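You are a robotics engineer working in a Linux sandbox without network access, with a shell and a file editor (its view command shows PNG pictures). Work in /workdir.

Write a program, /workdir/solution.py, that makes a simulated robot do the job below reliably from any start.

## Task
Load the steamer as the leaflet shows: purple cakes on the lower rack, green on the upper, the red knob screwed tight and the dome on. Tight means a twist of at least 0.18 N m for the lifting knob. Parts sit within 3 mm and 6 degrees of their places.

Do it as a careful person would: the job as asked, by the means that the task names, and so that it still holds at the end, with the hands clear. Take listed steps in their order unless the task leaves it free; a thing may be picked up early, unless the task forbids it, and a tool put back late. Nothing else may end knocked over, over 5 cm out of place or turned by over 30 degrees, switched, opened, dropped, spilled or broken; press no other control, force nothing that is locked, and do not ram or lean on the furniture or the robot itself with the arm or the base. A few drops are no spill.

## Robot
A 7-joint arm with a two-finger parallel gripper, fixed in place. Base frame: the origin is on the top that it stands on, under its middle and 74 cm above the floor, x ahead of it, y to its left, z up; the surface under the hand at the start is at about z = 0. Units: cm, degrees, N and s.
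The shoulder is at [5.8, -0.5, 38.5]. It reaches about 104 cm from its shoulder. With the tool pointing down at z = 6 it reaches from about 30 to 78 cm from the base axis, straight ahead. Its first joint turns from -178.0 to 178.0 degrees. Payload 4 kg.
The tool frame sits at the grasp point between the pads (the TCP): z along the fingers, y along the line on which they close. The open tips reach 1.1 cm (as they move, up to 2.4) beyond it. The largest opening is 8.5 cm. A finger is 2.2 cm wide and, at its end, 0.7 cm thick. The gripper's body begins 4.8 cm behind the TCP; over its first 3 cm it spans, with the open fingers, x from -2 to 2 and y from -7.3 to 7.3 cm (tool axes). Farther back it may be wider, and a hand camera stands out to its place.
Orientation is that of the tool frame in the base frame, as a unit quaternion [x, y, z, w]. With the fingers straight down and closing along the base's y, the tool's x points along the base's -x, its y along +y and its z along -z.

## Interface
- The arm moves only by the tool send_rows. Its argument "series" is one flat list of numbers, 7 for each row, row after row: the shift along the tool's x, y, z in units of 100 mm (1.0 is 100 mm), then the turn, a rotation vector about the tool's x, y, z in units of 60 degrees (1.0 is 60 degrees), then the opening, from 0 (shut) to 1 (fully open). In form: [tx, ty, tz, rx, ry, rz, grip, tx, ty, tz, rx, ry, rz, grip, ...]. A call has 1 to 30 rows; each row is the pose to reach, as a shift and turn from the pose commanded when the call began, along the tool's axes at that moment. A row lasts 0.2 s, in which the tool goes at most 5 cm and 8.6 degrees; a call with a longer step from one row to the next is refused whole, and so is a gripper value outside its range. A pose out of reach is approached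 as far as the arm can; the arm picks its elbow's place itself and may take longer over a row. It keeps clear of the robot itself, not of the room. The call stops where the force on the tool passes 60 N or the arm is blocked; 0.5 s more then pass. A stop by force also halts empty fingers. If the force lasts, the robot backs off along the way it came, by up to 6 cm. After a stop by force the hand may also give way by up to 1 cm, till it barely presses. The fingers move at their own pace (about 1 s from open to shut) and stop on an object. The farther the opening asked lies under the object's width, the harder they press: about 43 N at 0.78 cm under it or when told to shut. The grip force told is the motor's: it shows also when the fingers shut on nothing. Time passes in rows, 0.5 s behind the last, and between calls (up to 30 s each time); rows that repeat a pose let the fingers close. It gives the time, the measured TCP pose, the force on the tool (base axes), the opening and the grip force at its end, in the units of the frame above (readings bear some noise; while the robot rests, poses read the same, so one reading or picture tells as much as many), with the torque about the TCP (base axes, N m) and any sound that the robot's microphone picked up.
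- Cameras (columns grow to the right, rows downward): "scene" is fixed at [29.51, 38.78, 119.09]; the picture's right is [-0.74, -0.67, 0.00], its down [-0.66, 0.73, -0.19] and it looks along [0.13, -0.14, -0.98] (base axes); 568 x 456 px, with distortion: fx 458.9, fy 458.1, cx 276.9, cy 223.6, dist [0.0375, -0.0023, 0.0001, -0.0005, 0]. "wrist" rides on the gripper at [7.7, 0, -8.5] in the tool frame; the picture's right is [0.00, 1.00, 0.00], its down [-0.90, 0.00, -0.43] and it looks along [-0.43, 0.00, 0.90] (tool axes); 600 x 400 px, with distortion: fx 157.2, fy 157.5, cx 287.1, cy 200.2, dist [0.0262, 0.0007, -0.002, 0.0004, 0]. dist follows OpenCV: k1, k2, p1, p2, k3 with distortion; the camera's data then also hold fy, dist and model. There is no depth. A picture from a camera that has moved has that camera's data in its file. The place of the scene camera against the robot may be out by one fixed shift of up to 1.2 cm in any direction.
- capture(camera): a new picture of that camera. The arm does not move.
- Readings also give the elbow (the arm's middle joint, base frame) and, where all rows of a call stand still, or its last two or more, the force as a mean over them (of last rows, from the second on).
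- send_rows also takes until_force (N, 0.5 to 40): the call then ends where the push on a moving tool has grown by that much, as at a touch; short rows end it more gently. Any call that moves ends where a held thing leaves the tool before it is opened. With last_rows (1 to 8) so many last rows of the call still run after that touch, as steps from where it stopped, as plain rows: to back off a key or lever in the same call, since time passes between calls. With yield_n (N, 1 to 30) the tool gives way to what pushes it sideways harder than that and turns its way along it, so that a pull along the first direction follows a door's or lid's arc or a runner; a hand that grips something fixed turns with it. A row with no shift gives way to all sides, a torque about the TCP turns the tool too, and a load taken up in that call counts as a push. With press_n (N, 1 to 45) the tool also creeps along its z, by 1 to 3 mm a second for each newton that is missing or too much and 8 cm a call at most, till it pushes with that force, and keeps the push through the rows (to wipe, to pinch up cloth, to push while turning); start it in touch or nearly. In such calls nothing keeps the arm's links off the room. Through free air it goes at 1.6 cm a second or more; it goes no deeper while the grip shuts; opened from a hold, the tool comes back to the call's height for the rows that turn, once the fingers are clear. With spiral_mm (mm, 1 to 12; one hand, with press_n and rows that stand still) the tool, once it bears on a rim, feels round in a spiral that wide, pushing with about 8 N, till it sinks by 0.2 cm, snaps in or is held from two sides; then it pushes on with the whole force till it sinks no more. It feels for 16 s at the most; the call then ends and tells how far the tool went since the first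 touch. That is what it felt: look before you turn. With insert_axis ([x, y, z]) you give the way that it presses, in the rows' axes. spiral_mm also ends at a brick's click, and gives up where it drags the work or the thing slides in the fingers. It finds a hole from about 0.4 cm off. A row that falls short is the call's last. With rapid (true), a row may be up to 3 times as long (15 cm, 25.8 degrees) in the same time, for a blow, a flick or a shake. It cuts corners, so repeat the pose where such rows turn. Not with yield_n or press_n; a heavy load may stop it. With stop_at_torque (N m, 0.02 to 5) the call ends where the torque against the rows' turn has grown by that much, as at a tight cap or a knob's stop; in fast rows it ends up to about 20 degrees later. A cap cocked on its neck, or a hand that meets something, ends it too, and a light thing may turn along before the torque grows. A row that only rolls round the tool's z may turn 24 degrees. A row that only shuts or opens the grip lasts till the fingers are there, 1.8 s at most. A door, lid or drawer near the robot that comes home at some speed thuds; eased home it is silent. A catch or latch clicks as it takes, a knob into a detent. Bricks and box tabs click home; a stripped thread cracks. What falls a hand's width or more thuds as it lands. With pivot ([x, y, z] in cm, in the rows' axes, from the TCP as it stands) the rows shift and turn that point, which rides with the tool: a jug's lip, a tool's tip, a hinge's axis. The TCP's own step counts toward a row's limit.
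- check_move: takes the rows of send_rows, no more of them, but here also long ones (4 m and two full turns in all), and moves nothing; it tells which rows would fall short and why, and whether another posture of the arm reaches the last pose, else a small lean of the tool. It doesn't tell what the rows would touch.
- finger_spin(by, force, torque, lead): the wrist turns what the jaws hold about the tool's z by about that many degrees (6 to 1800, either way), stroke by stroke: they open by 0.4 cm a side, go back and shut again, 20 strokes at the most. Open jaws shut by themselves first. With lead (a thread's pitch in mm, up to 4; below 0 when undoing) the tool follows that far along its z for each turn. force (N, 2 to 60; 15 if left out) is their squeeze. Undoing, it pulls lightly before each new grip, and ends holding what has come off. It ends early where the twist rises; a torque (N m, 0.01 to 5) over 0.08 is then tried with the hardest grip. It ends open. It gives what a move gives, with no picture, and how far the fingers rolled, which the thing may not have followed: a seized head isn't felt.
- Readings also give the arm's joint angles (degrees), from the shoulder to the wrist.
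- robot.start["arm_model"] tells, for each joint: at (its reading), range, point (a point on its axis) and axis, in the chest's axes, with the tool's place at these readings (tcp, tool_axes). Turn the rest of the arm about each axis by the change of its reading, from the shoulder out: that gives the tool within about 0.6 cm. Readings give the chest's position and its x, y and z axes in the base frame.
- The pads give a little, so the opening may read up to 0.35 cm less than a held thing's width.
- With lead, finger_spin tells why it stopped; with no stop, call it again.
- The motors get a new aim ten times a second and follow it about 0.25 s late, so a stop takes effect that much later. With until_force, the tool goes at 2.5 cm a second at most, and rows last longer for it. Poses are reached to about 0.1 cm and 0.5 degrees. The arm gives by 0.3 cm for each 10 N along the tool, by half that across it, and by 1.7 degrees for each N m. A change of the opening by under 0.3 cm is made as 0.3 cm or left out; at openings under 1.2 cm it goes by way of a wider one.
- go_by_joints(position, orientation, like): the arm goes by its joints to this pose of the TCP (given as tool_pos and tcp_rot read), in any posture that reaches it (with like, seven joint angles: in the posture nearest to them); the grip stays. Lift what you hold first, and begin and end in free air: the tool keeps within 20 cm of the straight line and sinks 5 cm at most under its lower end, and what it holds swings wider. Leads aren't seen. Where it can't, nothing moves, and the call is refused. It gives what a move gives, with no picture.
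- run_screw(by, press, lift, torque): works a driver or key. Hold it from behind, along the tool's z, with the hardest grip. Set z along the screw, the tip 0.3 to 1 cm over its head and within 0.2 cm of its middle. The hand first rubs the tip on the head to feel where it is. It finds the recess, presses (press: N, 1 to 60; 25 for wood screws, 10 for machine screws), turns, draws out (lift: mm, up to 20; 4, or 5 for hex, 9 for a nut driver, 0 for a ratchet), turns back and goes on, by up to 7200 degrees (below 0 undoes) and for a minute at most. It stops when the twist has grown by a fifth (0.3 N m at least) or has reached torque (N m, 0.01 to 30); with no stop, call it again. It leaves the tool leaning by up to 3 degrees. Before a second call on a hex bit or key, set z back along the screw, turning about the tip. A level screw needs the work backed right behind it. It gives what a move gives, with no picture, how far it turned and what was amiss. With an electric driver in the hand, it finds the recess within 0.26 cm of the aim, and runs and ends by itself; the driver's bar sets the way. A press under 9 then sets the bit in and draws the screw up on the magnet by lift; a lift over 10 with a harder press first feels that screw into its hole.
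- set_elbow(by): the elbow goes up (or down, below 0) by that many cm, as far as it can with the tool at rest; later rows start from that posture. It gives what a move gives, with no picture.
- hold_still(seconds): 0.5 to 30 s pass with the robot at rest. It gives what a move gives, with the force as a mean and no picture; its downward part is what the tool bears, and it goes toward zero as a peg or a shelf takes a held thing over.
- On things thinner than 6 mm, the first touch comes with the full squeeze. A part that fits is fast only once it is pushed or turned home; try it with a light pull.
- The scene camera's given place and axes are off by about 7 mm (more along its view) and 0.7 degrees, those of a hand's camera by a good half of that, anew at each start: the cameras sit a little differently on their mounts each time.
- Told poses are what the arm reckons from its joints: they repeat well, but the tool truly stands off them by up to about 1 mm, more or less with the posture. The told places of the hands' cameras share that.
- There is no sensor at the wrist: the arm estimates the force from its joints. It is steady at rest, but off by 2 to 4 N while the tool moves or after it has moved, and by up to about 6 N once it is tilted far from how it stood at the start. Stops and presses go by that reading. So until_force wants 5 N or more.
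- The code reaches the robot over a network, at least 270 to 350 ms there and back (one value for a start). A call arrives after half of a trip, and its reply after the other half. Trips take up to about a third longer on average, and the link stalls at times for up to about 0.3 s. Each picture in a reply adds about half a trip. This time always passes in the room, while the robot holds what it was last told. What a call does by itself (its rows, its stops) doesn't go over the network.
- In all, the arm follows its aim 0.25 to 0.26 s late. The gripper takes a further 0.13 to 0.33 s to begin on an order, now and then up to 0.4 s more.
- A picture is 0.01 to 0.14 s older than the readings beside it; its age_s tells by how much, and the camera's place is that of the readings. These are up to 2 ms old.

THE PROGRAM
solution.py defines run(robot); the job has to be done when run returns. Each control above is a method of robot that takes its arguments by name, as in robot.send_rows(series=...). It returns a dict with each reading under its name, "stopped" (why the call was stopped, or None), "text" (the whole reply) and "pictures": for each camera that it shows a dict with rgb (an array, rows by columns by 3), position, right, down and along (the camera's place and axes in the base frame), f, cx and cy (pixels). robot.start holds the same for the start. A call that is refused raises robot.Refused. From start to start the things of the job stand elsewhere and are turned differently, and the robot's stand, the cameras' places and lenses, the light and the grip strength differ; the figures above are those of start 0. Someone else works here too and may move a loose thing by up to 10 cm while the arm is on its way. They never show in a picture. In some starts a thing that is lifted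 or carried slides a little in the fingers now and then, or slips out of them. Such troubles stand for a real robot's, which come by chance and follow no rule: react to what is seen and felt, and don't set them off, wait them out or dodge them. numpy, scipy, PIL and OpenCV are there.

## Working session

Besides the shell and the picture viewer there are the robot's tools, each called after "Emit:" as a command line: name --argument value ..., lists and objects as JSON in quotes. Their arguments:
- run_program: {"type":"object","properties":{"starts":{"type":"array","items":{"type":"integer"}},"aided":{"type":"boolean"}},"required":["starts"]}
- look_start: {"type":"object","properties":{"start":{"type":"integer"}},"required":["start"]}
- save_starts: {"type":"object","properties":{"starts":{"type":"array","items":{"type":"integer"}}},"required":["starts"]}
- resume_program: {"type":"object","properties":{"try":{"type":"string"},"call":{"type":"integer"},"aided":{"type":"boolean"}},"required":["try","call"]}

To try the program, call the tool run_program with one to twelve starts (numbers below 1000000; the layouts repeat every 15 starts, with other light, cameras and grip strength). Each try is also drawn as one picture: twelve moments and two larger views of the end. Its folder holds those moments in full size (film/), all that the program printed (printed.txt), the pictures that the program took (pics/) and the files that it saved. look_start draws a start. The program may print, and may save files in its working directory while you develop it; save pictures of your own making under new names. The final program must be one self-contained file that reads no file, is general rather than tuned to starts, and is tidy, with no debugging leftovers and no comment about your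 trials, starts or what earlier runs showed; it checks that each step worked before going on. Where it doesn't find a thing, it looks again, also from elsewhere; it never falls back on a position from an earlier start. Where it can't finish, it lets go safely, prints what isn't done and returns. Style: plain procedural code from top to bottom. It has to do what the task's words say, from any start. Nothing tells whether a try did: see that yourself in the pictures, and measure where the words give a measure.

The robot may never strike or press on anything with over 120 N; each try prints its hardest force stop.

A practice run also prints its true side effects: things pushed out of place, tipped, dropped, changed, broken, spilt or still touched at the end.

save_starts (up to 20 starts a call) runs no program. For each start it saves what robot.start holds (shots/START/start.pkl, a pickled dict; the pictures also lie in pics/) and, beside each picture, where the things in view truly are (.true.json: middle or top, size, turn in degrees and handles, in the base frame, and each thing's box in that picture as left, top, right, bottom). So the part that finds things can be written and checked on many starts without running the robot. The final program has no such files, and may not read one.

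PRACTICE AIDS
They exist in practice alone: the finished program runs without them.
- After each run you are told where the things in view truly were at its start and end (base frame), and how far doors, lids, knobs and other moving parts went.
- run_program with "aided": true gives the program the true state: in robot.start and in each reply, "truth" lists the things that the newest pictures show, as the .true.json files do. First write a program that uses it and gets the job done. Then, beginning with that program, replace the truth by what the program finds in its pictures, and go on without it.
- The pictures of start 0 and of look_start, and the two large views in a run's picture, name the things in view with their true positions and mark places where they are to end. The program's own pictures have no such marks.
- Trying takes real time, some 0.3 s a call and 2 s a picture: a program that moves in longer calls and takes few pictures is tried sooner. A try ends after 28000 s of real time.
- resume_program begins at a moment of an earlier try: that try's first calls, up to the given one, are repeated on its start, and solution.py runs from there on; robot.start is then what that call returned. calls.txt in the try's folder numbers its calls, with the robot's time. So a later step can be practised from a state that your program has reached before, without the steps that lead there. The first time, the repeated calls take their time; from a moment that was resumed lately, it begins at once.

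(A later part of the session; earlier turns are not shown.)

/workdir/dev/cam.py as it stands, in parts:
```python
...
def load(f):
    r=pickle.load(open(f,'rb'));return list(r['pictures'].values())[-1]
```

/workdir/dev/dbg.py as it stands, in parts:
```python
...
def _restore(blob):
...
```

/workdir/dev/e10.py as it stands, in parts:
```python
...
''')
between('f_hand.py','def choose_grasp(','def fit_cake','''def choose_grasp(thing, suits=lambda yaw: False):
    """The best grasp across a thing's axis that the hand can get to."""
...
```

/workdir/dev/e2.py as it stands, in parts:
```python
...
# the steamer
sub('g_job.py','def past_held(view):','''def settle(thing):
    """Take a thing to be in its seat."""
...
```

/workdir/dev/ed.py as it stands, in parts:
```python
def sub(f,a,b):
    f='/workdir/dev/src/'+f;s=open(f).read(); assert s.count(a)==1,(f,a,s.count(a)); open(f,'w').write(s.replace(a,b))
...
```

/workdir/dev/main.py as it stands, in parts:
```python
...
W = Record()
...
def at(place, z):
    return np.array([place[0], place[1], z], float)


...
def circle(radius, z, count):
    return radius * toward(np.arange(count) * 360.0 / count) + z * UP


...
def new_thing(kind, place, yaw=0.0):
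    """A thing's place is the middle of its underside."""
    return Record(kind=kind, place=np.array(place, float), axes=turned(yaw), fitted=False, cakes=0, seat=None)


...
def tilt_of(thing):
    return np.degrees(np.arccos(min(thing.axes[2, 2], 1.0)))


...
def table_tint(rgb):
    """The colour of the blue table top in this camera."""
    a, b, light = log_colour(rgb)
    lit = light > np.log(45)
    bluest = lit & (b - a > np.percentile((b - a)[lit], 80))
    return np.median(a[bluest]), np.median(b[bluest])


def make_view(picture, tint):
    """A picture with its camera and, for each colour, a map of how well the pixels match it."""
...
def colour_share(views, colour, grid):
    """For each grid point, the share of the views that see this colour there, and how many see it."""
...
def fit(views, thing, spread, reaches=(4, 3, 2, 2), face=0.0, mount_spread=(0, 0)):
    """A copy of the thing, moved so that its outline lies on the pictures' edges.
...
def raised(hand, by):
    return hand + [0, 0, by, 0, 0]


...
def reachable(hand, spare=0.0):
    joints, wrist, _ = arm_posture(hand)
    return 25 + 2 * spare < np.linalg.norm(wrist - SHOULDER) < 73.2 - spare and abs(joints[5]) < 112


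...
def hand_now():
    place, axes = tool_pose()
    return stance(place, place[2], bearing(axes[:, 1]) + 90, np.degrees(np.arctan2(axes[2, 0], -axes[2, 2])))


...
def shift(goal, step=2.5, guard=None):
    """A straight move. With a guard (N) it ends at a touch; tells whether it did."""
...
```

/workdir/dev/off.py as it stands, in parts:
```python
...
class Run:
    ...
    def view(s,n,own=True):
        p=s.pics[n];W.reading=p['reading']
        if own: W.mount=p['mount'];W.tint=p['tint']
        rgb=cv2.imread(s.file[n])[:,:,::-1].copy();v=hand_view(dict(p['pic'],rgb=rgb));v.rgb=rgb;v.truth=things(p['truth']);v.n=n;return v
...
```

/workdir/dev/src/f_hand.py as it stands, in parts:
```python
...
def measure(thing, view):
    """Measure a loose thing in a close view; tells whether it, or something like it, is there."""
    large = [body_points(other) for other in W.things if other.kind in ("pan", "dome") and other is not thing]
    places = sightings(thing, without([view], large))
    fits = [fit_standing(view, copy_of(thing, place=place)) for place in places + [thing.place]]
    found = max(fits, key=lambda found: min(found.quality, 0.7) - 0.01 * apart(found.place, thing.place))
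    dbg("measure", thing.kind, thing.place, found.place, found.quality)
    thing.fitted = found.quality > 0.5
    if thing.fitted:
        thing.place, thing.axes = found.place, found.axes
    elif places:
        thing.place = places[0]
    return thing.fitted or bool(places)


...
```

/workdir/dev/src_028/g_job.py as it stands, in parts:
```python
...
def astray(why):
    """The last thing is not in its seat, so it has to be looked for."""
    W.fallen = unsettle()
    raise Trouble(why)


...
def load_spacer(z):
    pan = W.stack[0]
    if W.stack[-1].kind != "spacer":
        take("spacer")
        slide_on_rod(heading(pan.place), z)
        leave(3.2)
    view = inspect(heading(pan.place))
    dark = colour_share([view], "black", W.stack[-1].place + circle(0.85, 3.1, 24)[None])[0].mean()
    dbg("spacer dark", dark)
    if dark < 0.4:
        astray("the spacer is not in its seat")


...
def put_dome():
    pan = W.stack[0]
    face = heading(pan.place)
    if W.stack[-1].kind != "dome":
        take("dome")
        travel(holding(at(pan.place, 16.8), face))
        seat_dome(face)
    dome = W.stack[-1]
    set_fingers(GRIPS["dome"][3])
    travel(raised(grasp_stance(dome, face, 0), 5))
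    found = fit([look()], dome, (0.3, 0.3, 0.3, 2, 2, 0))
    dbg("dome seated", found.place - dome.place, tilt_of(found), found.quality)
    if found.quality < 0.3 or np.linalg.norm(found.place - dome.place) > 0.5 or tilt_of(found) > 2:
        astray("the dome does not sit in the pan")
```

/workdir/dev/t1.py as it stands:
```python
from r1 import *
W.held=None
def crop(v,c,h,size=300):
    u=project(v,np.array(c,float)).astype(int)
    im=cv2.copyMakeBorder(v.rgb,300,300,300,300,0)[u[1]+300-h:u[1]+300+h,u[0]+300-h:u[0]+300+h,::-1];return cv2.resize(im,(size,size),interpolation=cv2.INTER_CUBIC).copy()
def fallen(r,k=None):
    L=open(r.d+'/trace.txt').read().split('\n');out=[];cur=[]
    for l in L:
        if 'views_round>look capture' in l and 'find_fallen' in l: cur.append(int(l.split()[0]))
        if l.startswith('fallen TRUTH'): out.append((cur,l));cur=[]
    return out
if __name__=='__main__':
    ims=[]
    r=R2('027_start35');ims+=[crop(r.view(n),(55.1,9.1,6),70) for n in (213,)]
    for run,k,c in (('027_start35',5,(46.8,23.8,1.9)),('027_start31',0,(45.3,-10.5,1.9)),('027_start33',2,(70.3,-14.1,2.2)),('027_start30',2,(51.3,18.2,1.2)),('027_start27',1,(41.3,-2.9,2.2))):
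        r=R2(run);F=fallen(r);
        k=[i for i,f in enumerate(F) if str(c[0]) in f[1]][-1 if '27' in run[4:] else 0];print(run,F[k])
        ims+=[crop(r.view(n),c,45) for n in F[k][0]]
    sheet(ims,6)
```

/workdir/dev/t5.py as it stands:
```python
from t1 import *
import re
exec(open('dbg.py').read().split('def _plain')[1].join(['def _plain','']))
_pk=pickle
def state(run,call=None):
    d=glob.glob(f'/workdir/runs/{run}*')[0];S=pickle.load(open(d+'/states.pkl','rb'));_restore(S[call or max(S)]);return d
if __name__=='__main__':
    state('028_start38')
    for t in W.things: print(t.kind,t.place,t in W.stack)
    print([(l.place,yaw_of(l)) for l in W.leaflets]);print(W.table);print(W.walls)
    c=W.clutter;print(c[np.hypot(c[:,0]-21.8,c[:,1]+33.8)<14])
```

View /workdir/dev/a.png

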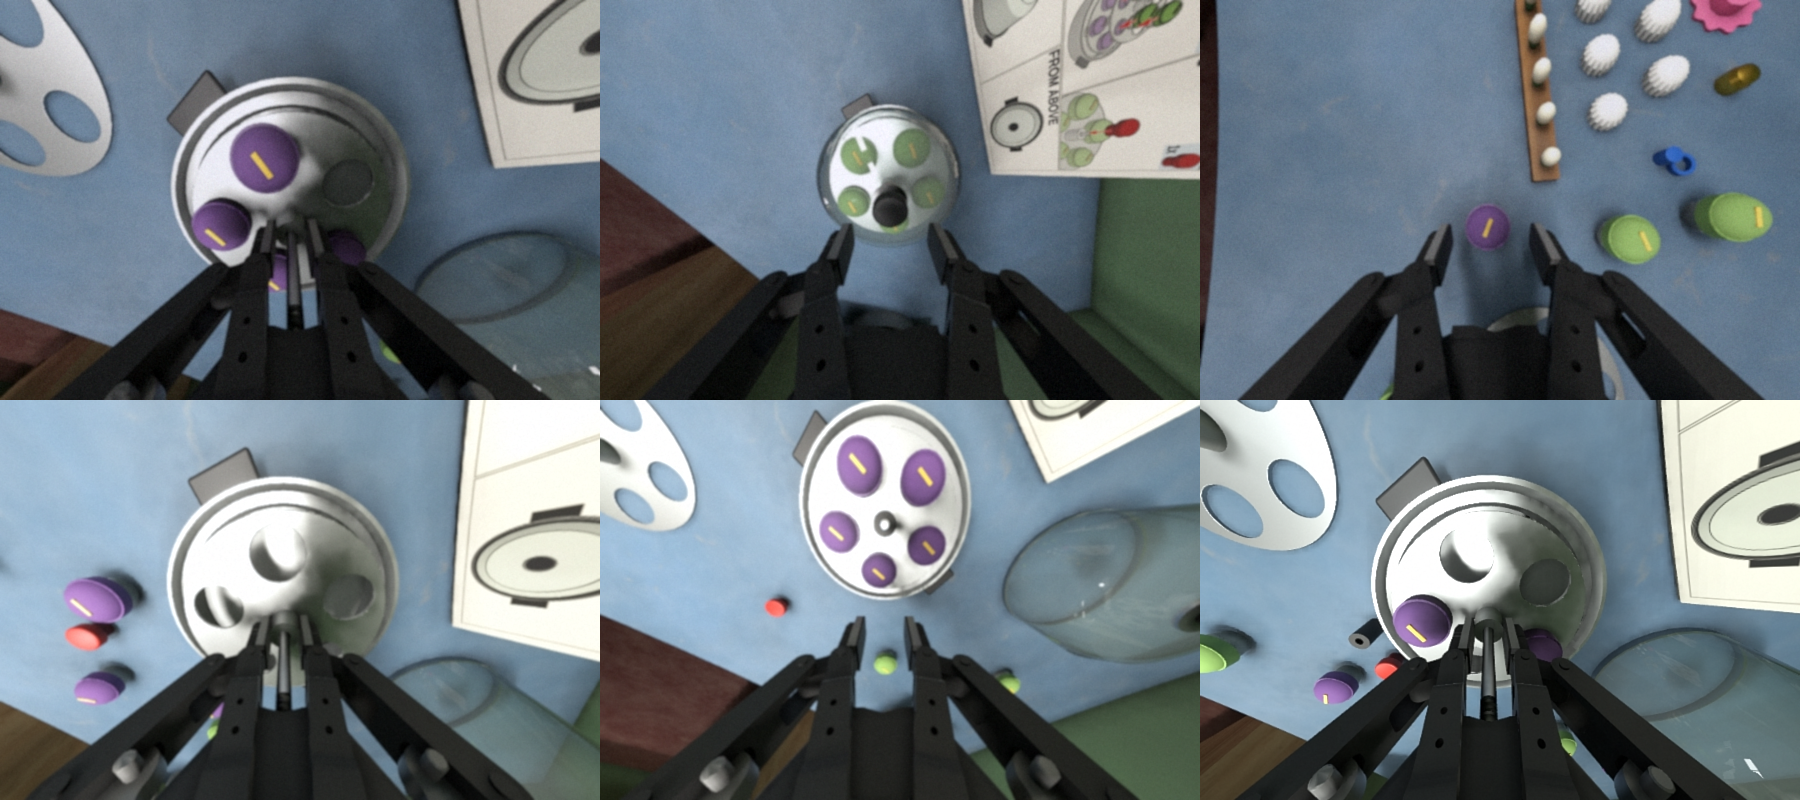

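Emit:
save_starts --starts '[100,101,102,103,104,105,106,107,108,109,110,111,112,113,114,115,116,117,118,119]'

```text
shots/100: start.pkl, pics/000_scene.true.json, pics/000_wrist.true.json
shots/101: start.pkl, pics/000_scene.true.json, pics/000_wrist.true.json
shots/102: start.pkl, pics/000_scene.true.json, pics/000_wrist.true.json
shots/103: start.pkl, pics/000_scene.true.json, pics/000_wrist.true.json
shots/104: start.pkl, pics/000_scene.true.json, pics/000_wrist.true.json
shots/105: start.pkl, pics/000_scene.true.json, pics/000_wrist.true.json
shots/106: start.pkl, pics/000_scene.true.json, pics/000_wrist.true.json
shots/107: start.pkl, pics/000_scene.true.json, pics/000_wrist.true.json
shots/108: start.pkl, pics/000_scene.true.json, pics/000_wrist.true.json
shots/109: start.pkl, pics/000_scene.true.json, pics/000_wrist.true.json
shots/110: start.pkl, pics/000_scene.true.json, pics/000_wrist.true.json
shots/111: start.pkl, pics/000_scene.true.json, pics/000_wrist.true.json
shots/112: start.pkl, pics/000_scene.true.json, pics/000_wrist.true.json
shots/113: start.pkl, pics/000_scene.true.json, pics/000_wrist.true.json
shots/114: start.pkl, pics/000_scene.true.json, pics/000_wrist.true.json
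shots/115: start.pkl, pics/000_scene.true.json, pics/000_wrist.true.json
shots/116: start.pkl, pics/000_scene.true.json, pics/000_wrist.true.json
shots/117: start.pkl, pics/000_scene.true.json, pics/000_wrist.true.json
shots/118: start.pkl, pics/000_scene.true.json, pics/000_wrist.true.json
shots/119: start.pkl, pics/000_scene.true.json, pics/000_wrist.true.json
```

```bash
cd /workdir; ls shots | tr '\n' ' '; ls shots/100 shots/100/pics; df -h . | tail -1
```

```text
0 1 10 100 101 102 103 104 105 106 107 108 109 11 110 111 112 113 114 115 116 117 118 119 12 13 14 2 3 4 5 6 7 8 9 shots/100:
pics
start.pkl

shots/100/pics:
000_scene.json
000_scene.png
000_scene.true.json
000_wrist.json
000_wrist.png
000_wrist.true.json
/dev/vda        252G  6.7G   75G   9% /
```

Emit:
save_starts --starts '[120,121,122,123,124,125,126,127,128,129,130,131,132,133,134,135,136,137,138,139]'

```text
shots/120: start.pkl, pics/000_scene.true.json, pics/000_wrist.true.json
shots/121: start.pkl, pics/000_scene.true.json, pics/000_wrist.true.json
shots/122: start.pkl, pics/000_scene.true.json, pics/000_wrist.true.json
shots/123: start.pkl, pics/000_scene.true.json, pics/000_wrist.true.json
shots/124: start.pkl, pics/000_scene.true.json, pics/000_wrist.true.json
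shots/125: start.pkl, pics/000_scene.true.json, pics/000_wrist.true.json
shots/126: start.pkl, pics/000_scene.true.json, pics/000_wrist.true.json
shots/127: start.pkl, pics/000_scene.true.json, pics/000_wrist.true.json
shots/128: start.pkl, pics/000_scene.true.json, pics/000_wrist.true.json
shots/129: start.pkl, pics/000_scene.true.json, pics/000_wrist.true.json
shots/130: start.pkl, pics/000_scene.true.json, pics/000_wrist.true.json
shots/131: start.pkl, pics/000_scene.true.json, pics/000_wrist.true.json
shots/132: start.pkl, pics/000_scene.true.json, pics/000_wrist.true.json
shots/133: start.pkl, pics/000_scene.true.json, pics/000_wrist.true.json
shots/134: start.pkl, pics/000_scene.true.json, pics/000_wrist.true.json
shots/135: start.pkl, pics/000_scene.true.json, pics/000_wrist.true.json
shots/136: start.pkl, pics/000_scene.true.json, pics/000_wrist.true.json
shots/137: start.pkl, pics/000_scene.true.json, pics/000_wrist.true.json
shots/138: start.pkl, pics/000_scene.true.json, pics/000_wrist.true.json
shots/139: start.pkl, pics/000_scene.true.json, pics/000_wrist.true.json
```

Emit:
save_starts --starts '[140,141,142,143,144,145,146,147,148,149,150,151,152,153,154,155,156,157,158,159]'

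```text
shots/140: start.pkl, pics/000_scene.true.json, pics/000_wrist.true.json
shots/141: start.pkl, pics/000_scene.true.json, pics/000_wrist.true.json
shots/142: start.pkl, pics/000_scene.true.json, pics/000_wrist.true.json
shots/143: start.pkl, pics/000_scene.true.json, pics/000_wrist.true.json
shots/144: start.pkl, pics/000_scene.true.json, pics/000_wrist.true.json
shots/145: start.pkl, pics/000_scene.true.json, pics/000_wrist.true.json
shots/146: start.pkl, pics/000_scene.true.json, pics/000_wrist.true.json
shots/147: start.pkl, pics/000_scene.true.json, pics/000_wrist.true.json
shots/148: start.pkl, pics/000_scene.true.json, pics/000_wrist.true.json
shots/149: start.pkl, pics/000_scene.true.json, pics/000_wrist.true.json
shots/150: start.pkl, pics/000_scene.true.json, pics/000_wrist.true.json
shots/151: start.pkl, pics/000_scene.true.json, pics/000_wrist.true.json
shots/152: start.pkl, pics/000_scene.true.json, pics/000_wrist.true.json
shots/153: start.pkl, pics/000_scene.true.json, pics/000_wrist.true.json
shots/154: start.pkl, pics/000_scene.true.json, pics/000_wrist.true.json
shots/155: start.pkl, pics/000_scene.true.json, pics/000_wrist.true.json
shots/156: start.pkl, pics/000_scene.true.json, pics/000_wrist.true.json
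shots/157: start.pkl, pics/000_scene.true.json, pics/000_wrist.true.json
shots/158: start.pkl, pics/000_scene.true.json, pics/000_wrist.true.json
shots/159: start.pkl, pics/000_scene.true.json, pics/000_wrist.true.json
```

Emit:
save_starts --starts '[160,161,162,163,164,165,166,167,168,169,170,171,172,173,174,175,176,177,178,179]'

```text
shots/160: start.pkl, pics/000_scene.true.json, pics/000_wrist.true.json
shots/161: start.pkl, pics/000_scene.true.json, pics/000_wrist.true.json
shots/162: start.pkl, pics/000_scene.true.json, pics/000_wrist.true.json
shots/163: start.pkl, pics/000_scene.true.json, pics/000_wrist.true.json
shots/164: start.pkl, pics/000_scene.true.json, pics/000_wrist.true.json
shots/165: start.pkl, pics/000_scene.true.json, pics/000_wrist.true.json
shots/166: start.pkl, pics/000_scene.true.json, pics/000_wrist.true.json
shots/167: start.pkl, pics/000_scene.true.json, pics/000_wrist.true.json
shots/168: start.pkl, pics/000_scene.true.json, pics/000_wrist.true.json
shots/169: start.pkl, pics/000_scene.true.json, pics/000_wrist.true.json
shots/170: start.pkl, pics/000_scene.true.json, pics/000_wrist.true.json
shots/171: start.pkl, pics/000_scene.true.json, pics/000_wrist.true.json
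shots/172: start.pkl, pics/000_scene.true.json, pics/000_wrist.true.json
shots/173: start.pkl, pics/000_scene.true.json, pics/000_wrist.true.json
shots/174: start.pkl, pics/000_scene.true.json, pics/000_wrist.true.json
shots/175: start.pkl, pics/000_scene.true.json, pics/000_wrist.true.json
shots/176: start.pkl, pics/000_scene.true.json, pics/000_wrist.true.json
shots/177: start.pkl, pics/000_scene.true.json, pics/000_wrist.true.json
shots/178: start.pkl, pics/000_scene.true.json, pics/000_wrist.true.json
shots/179: start.pkl, pics/000_scene.true.json, pics/000_wrist.true.json
```

Emit:
save_starts --starts '[180,181,182,183,184,185,186,187,188,189,190,191,192,193,194,195,196,197,198,199]'

```text
shots/180: start.pkl, pics/000_scene.true.json, pics/000_wrist.true.json
shots/181: start.pkl, pics/000_scene.true.json, pics/000_wrist.true.json
shots/182: start.pkl, pics/000_scene.true.json, pics/000_wrist.true.json
shots/183: start.pkl, pics/000_scene.true.json, pics/000_wrist.true.json
shots/184: start.pkl, pics/000_scene.true.json, pics/000_wrist.true.json
shots/185: start.pkl, pics/000_scene.true.json, pics/000_wrist.true.json
shots/186: start.pkl, pics/000_scene.true.json, pics/000_wrist.true.json
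shots/187: start.pkl, pics/000_scene.true.json, pics/000_wrist.true.json
shots/188: start.pkl, pics/000_scene.true.json, pics/000_wrist.true.json
shots/189: start.pkl, pics/000_scene.true.json, pics/000_wrist.true.json
shots/190: start.pkl, pics/000_scene.true.json, pics/000_wrist.true.json
shots/191: start.pkl, pics/000_scene.true.json, pics/000_wrist.true.json
shots/192: start.pkl, pics/000_scene.true.json, pics/000_wrist.true.json
shots/193: start.pkl, pics/000_scene.true.json, pics/000_wrist.true.json
shots/194: start.pkl, pics/000_scene.true.json, pics/000_wrist.true.json
shots/195: start.pkl, pics/000_scene.true.json, pics/000_wrist.true.json
shots/196: start.pkl, pics/000_scene.true.json, pics/000_wrist.true.json
shots/197: start.pkl, pics/000_scene.true.json, pics/000_wrist.true.json
shots/198: start.pkl, pics/000_scene.true.json, pics/000_wrist.true.json
shots/199: start.pkl, pics/000_scene.true.json, pics/000_wrist.true.json
```

```bash
cd /workdir/dev; cat > ext.py <<'E'
from off import *
def feats(s):
    w=s['pictures']['wrist']['rgb'];sc=s['pictures']['scene']['rgb'];tint=table_tint(w[:220]);v=make_view(s['pictures']['wrist'],tint)
    m=cv2.erode((v.colours['table']>0.9).astype(np.uint8),np.ones((5,5),np.uint8))>0;m[220:]=0
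    g=w.astype(np.float32).mean(2);hp=g-cv2.GaussianBlur(g,(0,0),1.5)
    gr=lambda sg:np.hypot(*np.gradient(cv2.GaussianBlur(g,(0,0),sg)))
    a,b=gr(0.6),gr(2.0);e=b>np.percentile(b,99)
    ts=table_tint(sc);vs=make_view(s['pictures']['scene'],ts);ms=vs.colours['table']>0.9
    return [np.median(g[m]),100*hp[m].std()/np.median(g[m]),np.percentile(a[e],80)/np.percentile(b[e],80),tint[0],tint[1],np.median(sc.mean(2)[ms]),s['pictures']['wrist']['f']]
R={}
for d in glob.glob('/workdir/shots/1??'): R[int(d.split('/')[-1])]=feats(pickle.load(open(d+'/start.pkl','rb')))
O={}
for d in glob.glob('/workdir/runs/02[1-9]*'):
    try: O[int(d.split('start')[-1])]=feats(pickle.load(open(d+'/log.pkl','rb'))['start'])
    except Exception: pass
for k,name in enumerate('bright noise sharp tint0 tint1 scenebright f'.split()):
    for lab,D in (('new',R),('run',O)):
        s=sorted(D,key=lambda n:D[n][k]);print(name,lab,' '.join('%d:%.2f'%(n,D[n][k]) for n in s[:5]),'...',' '.join('%d:%.2f'%(n,D[n][k]) for n in s[-5:]))
print({n:np.round(O[n],2).tolist() for n in (45,46,47,48,35,38)})
pickle.dump(R,open('ext.pkl','wb'))
E
python3 ext.py
```

```text
bright new 113:96.33 128:97.67 138:99.00 132:100.67 173:101.67 ... 171:153.00 168:159.33 122:161.67 178:165.00 115:174.00
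bright run 42:94.33 37:96.33 40:99.67 26:102.00 38:103.33 ... 31:140.00 27:142.00 21:142.67 46:166.67 35:174.67
noise new 185:0.65 140:0.71 108:0.77 113:0.78 188:0.80 ... 152:2.00 182:2.05 138:2.10 173:2.18 101:2.19
noise run 21:0.59 35:0.69 27:0.86 31:0.87 30:0.87 ... 25:1.74 23:1.76 41:1.89 37:1.92 42:2.20
sharp new 102:1.60 165:1.62 167:1.64 175:1.70 123:1.71 ... 139:2.26 196:2.30 155:2.31 171:2.31 126:2.35
sharp run 46:1.63 47:1.65 48:1.66 43:1.73 38:1.77 ... 31:2.22 28:2.24 44:2.25 27:2.29 37:2.33
tint0 new 123:-0.29 143:-0.25 104:-0.25 100:-0.25 127:-0.25 ... 190:-0.14 158:-0.13 165:-0.13 183:-0.10 118:-0.07
tint0 run 23:-0.27 18:-0.26 20:-0.26 24:-0.25 29:-0.22 ... 43:-0.16 26:-0.15 17:-0.15 19:-0.15 32:-0.11
tint1 new 185:0.06 132:0.07 135:0.08 119:0.08 118:0.08 ... 122:0.20 182:0.20 199:0.20 106:0.21 123:0.22
tint1 run 32:0.05 30:0.06 17:0.07 15:0.09 43:0.10 ... 42:0.17 41:0.19 29:0.19 24:0.20 23:0.22
scenebright new 167:83.67 177:84.33 199:91.00 118:94.33 170:94.33 ... 172:149.00 148:149.33 122:152.00 117:152.67 189:153.33
scenebright run 15:90.00 24:93.67 34:99.67 16:100.33 29:102.00 ... 37:131.33 32:134.67 41:136.00 21:139.33 39:144.33
f new 194:157.20 158:157.20 138:157.20 181:157.20 174:157.20 ... 198:157.20 161:157.20 191:157.20 140:157.20 153:157.20
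f run 42:157.20 21:157.20 31:157.20 33:157.20 18:157.20 ... 20:157.20 32:157.20 28:157.20 39:157.20 44:157.20
{45: [116.0, 1.35, 2.09, -0.21, 0.13, 114.0, 157.2], 46: [166.67, 0.91, 1.63, -0.16, 0.12, 123.33, 157.2], 47: [132.0, 1.47, 1.65, -0.2, 0.14, 102.0, 157.2], 48: [121.33, 1.37, 1.66, -0.19, 0.16, 108.67, 157.2], 35: [174.67, 0.69, 2.15, -0.17, 0.12, 114.67, 157.2], 38: [103.33, 1.53, 1.77, -0.19, 0.12, 110.33, 157.2]}
```

```bash
cd /workdir/dev; cat > u7.py <<'E'
from t5 import *
from t5 import _restore
for d in sorted(glob.glob('/workdir/runs/02[789]*')):
    name=d.split('/')[-1]
    try: S=pickle.load(open(d+'/states.pkl','rb'))
    except Exception: continue
    r=R2(name);out=[]
    for n,p in r.pics.items():
        w=p['who']
        if 'load_spacer' in w and w.endswith('inspect>look'):
            _restore(S[max(k for k in S if k<n)]);W.held=None;v=r.view(n)
            z=1.6 if len(W.stack)<3 else 7.0;c=at(W.stack[0].place,z)
            dark=colour_share([v],'black',c+circle(0.85,3.1,24)[None])[0].mean()
            q=fit([v],new_thing('spacer',c),(0.1,0.1,0.1,0,0,0),(3,2,2)).quality
            out.append('%s%d %.2f q%.2f'%('-' if 'over_rod' in w else '+',z,dark,q))
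    print(name,' | '.join(out))
E
python3 u7.py
```

```text
027_start21 -1 0.00 q0.56 | +1 0.86 q0.52 | -7 0.00 q0.19 | +7 0.80 q0.91
027_start26 
027_start27 -1 0.00 q0.86 | -1 0.01 q0.69 | +1 0.94 q0.50
027_start28 -1 0.00 q0.86 | +1 0.99 q0.50 | -7 0.00 q0.23 | +7 0.84 q0.92
027_start29 -1 0.00 q0.59 | +1 0.80 q0.51 | -7 0.00 q0.22 | +7 0.82 q0.87
027_start30 -1 0.00 q0.88 | +1 0.92 q0.41 | -7 0.00 q0.21 | +7 0.77 q0.91
027_start31 -1 0.00 q0.71 | +1 0.83 q0.65
027_start32 -1 0.04 q0.80 | +1 1.00 q0.35 | -7 0.04 q0.20 | +7 0.86 q0.92
027_start33 -1 0.00 q0.88 | +1 0.91 q0.41
027_start34 -1 0.00 q0.73 | +1 0.87 q0.53 | -7 0.00 q0.12 | +7 0.83 q0.91
027_start35 -1 0.00 q0.79 | +1 0.72 q0.48 | -7 0.00 q0.09 | +7 0.72 q0.91
027_start37 -1 0.01 q0.88 | +1 1.00 q0.37 | -7 0.00 q0.30 | +7 0.96 q0.92
028_start26 -1 0.01 q0.60 | +1 0.86 q0.58
028_start27 -1 0.00 q0.84
028_start30 -1 0.00 q0.88 | +1 0.97 q0.34 | -7 0.00 q0.25 | +7 0.77 q0.91
028_start31 -1 0.00 q0.76 | +1 0.78 q0.60 | -7 0.00 q0.17
028_start33 -1 0.00 q0.88 | +1 0.87 q0.25 | -7 0.00 q0.19 | +7 0.80 q0.91
028_start34 -1 0.02 q0.63 | +1 0.94 q0.44 | -7 0.00 q0.06 | +7 0.73 q0.91
028_start35 -1 0.00 q0.74 | +1 0.60 q0.34
028_start37 -1 0.00 q0.86 | +1 1.00 q0.47
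028_start38 -1 0.05 q0.60 | +1 0.82 q0.32
028_start39 -1 0.00 q0.79 | +1 1.00 q0.38 | -7 0.00 q0.22 | +7 0.84 q0.88
028_start40 -1 0.00 q0.88 | +1 0.98 q0.53 | -7 0.00 q0.19 | +7 0.79 q0.91
028_start41 -1 0.00 q0.86 | +1 1.00 q0.43 | -7 0.00 q0.26 | +7 0.85 q0.91
029_start27 -1 0.00 q0.81
029_start31 -1 0.00 q0.73 | +1 0.84 q0.44
029_start35 -1 0.00 q0.77 | +1 0.64 q0.45
029_start37 -1 0.00 q0.86 | +1 1.00 q0.37 | -7 0.00 q0.30 | +7 0.95 q0.92
029_start38 -1 0.10 q0.69 | +1 0.82 q0.46 | -7 0.00 q0.00 | +7 0.93 q0.92
029_start42 -1 0.05 q0.64 | +1 0.97 q0.61 | -7 0.00 q0.08 | +7 0.91 q0.91
029_start43 -1 0.00 q0.81 | +1 0.92 q0.47 | -7 0.00 q0.18 | +7 0.84 q0.88
029_start44 -1 0.01 q0.89 | +1 0.92 q0.52 | -7 0.00 q0.26 | +7 0.88 q0.92
029_start45 -1 0.00 q0.88 | +1 0.98 q0.38 | -7 0.00 q0.15 | +7 0.79 q0.92
029_start46 -1 0.00 q0.88 | +1 0.87 q0.33 | -7 0.00 q0.15 | +7 0.56 q0.90
029_start47 -1 0.03 q0.55 | +1 0.93 q0.36 | -7 0.00 q0.19 | +7 0.70 q0.90
029_start48 -1 0.00 q0.86 | +1 0.75 q0.39 | -7 0.00 q0.16 | +7 0.63 q0.92
```

```bash
cd /workdir/dev; cat > e11.py <<'E'
from ed import *
sub('g_job.py','if dark < 0.4:','if dark < 0.28:')
sub('g_job.py','''    if found.quality < 0.3 or np.linalg.norm(found.place - dome.place) > 0.5 or tilt_of(found) > 2:
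        astray("the dome does not sit in the pan")
''','''    if found.quality < 0.25 or np.linalg.norm(found.place - dome.place) > 0.6 or tilt_of(found) > 2.3:
        astray("the dome does not sit in the pan")
    if reachable(raised(hand_now(), 8), 1):
        shift(raised(hand_now(), 8))
''')
sub('f_hand.py','thing.fitted = found.quality > 0.5','thing.fitted = found.quality > 0.45')
E
python3 e11.py; ./mk.sh
```

```text
1674 dev/main.py
undefined set() unused {'_restore'}
```

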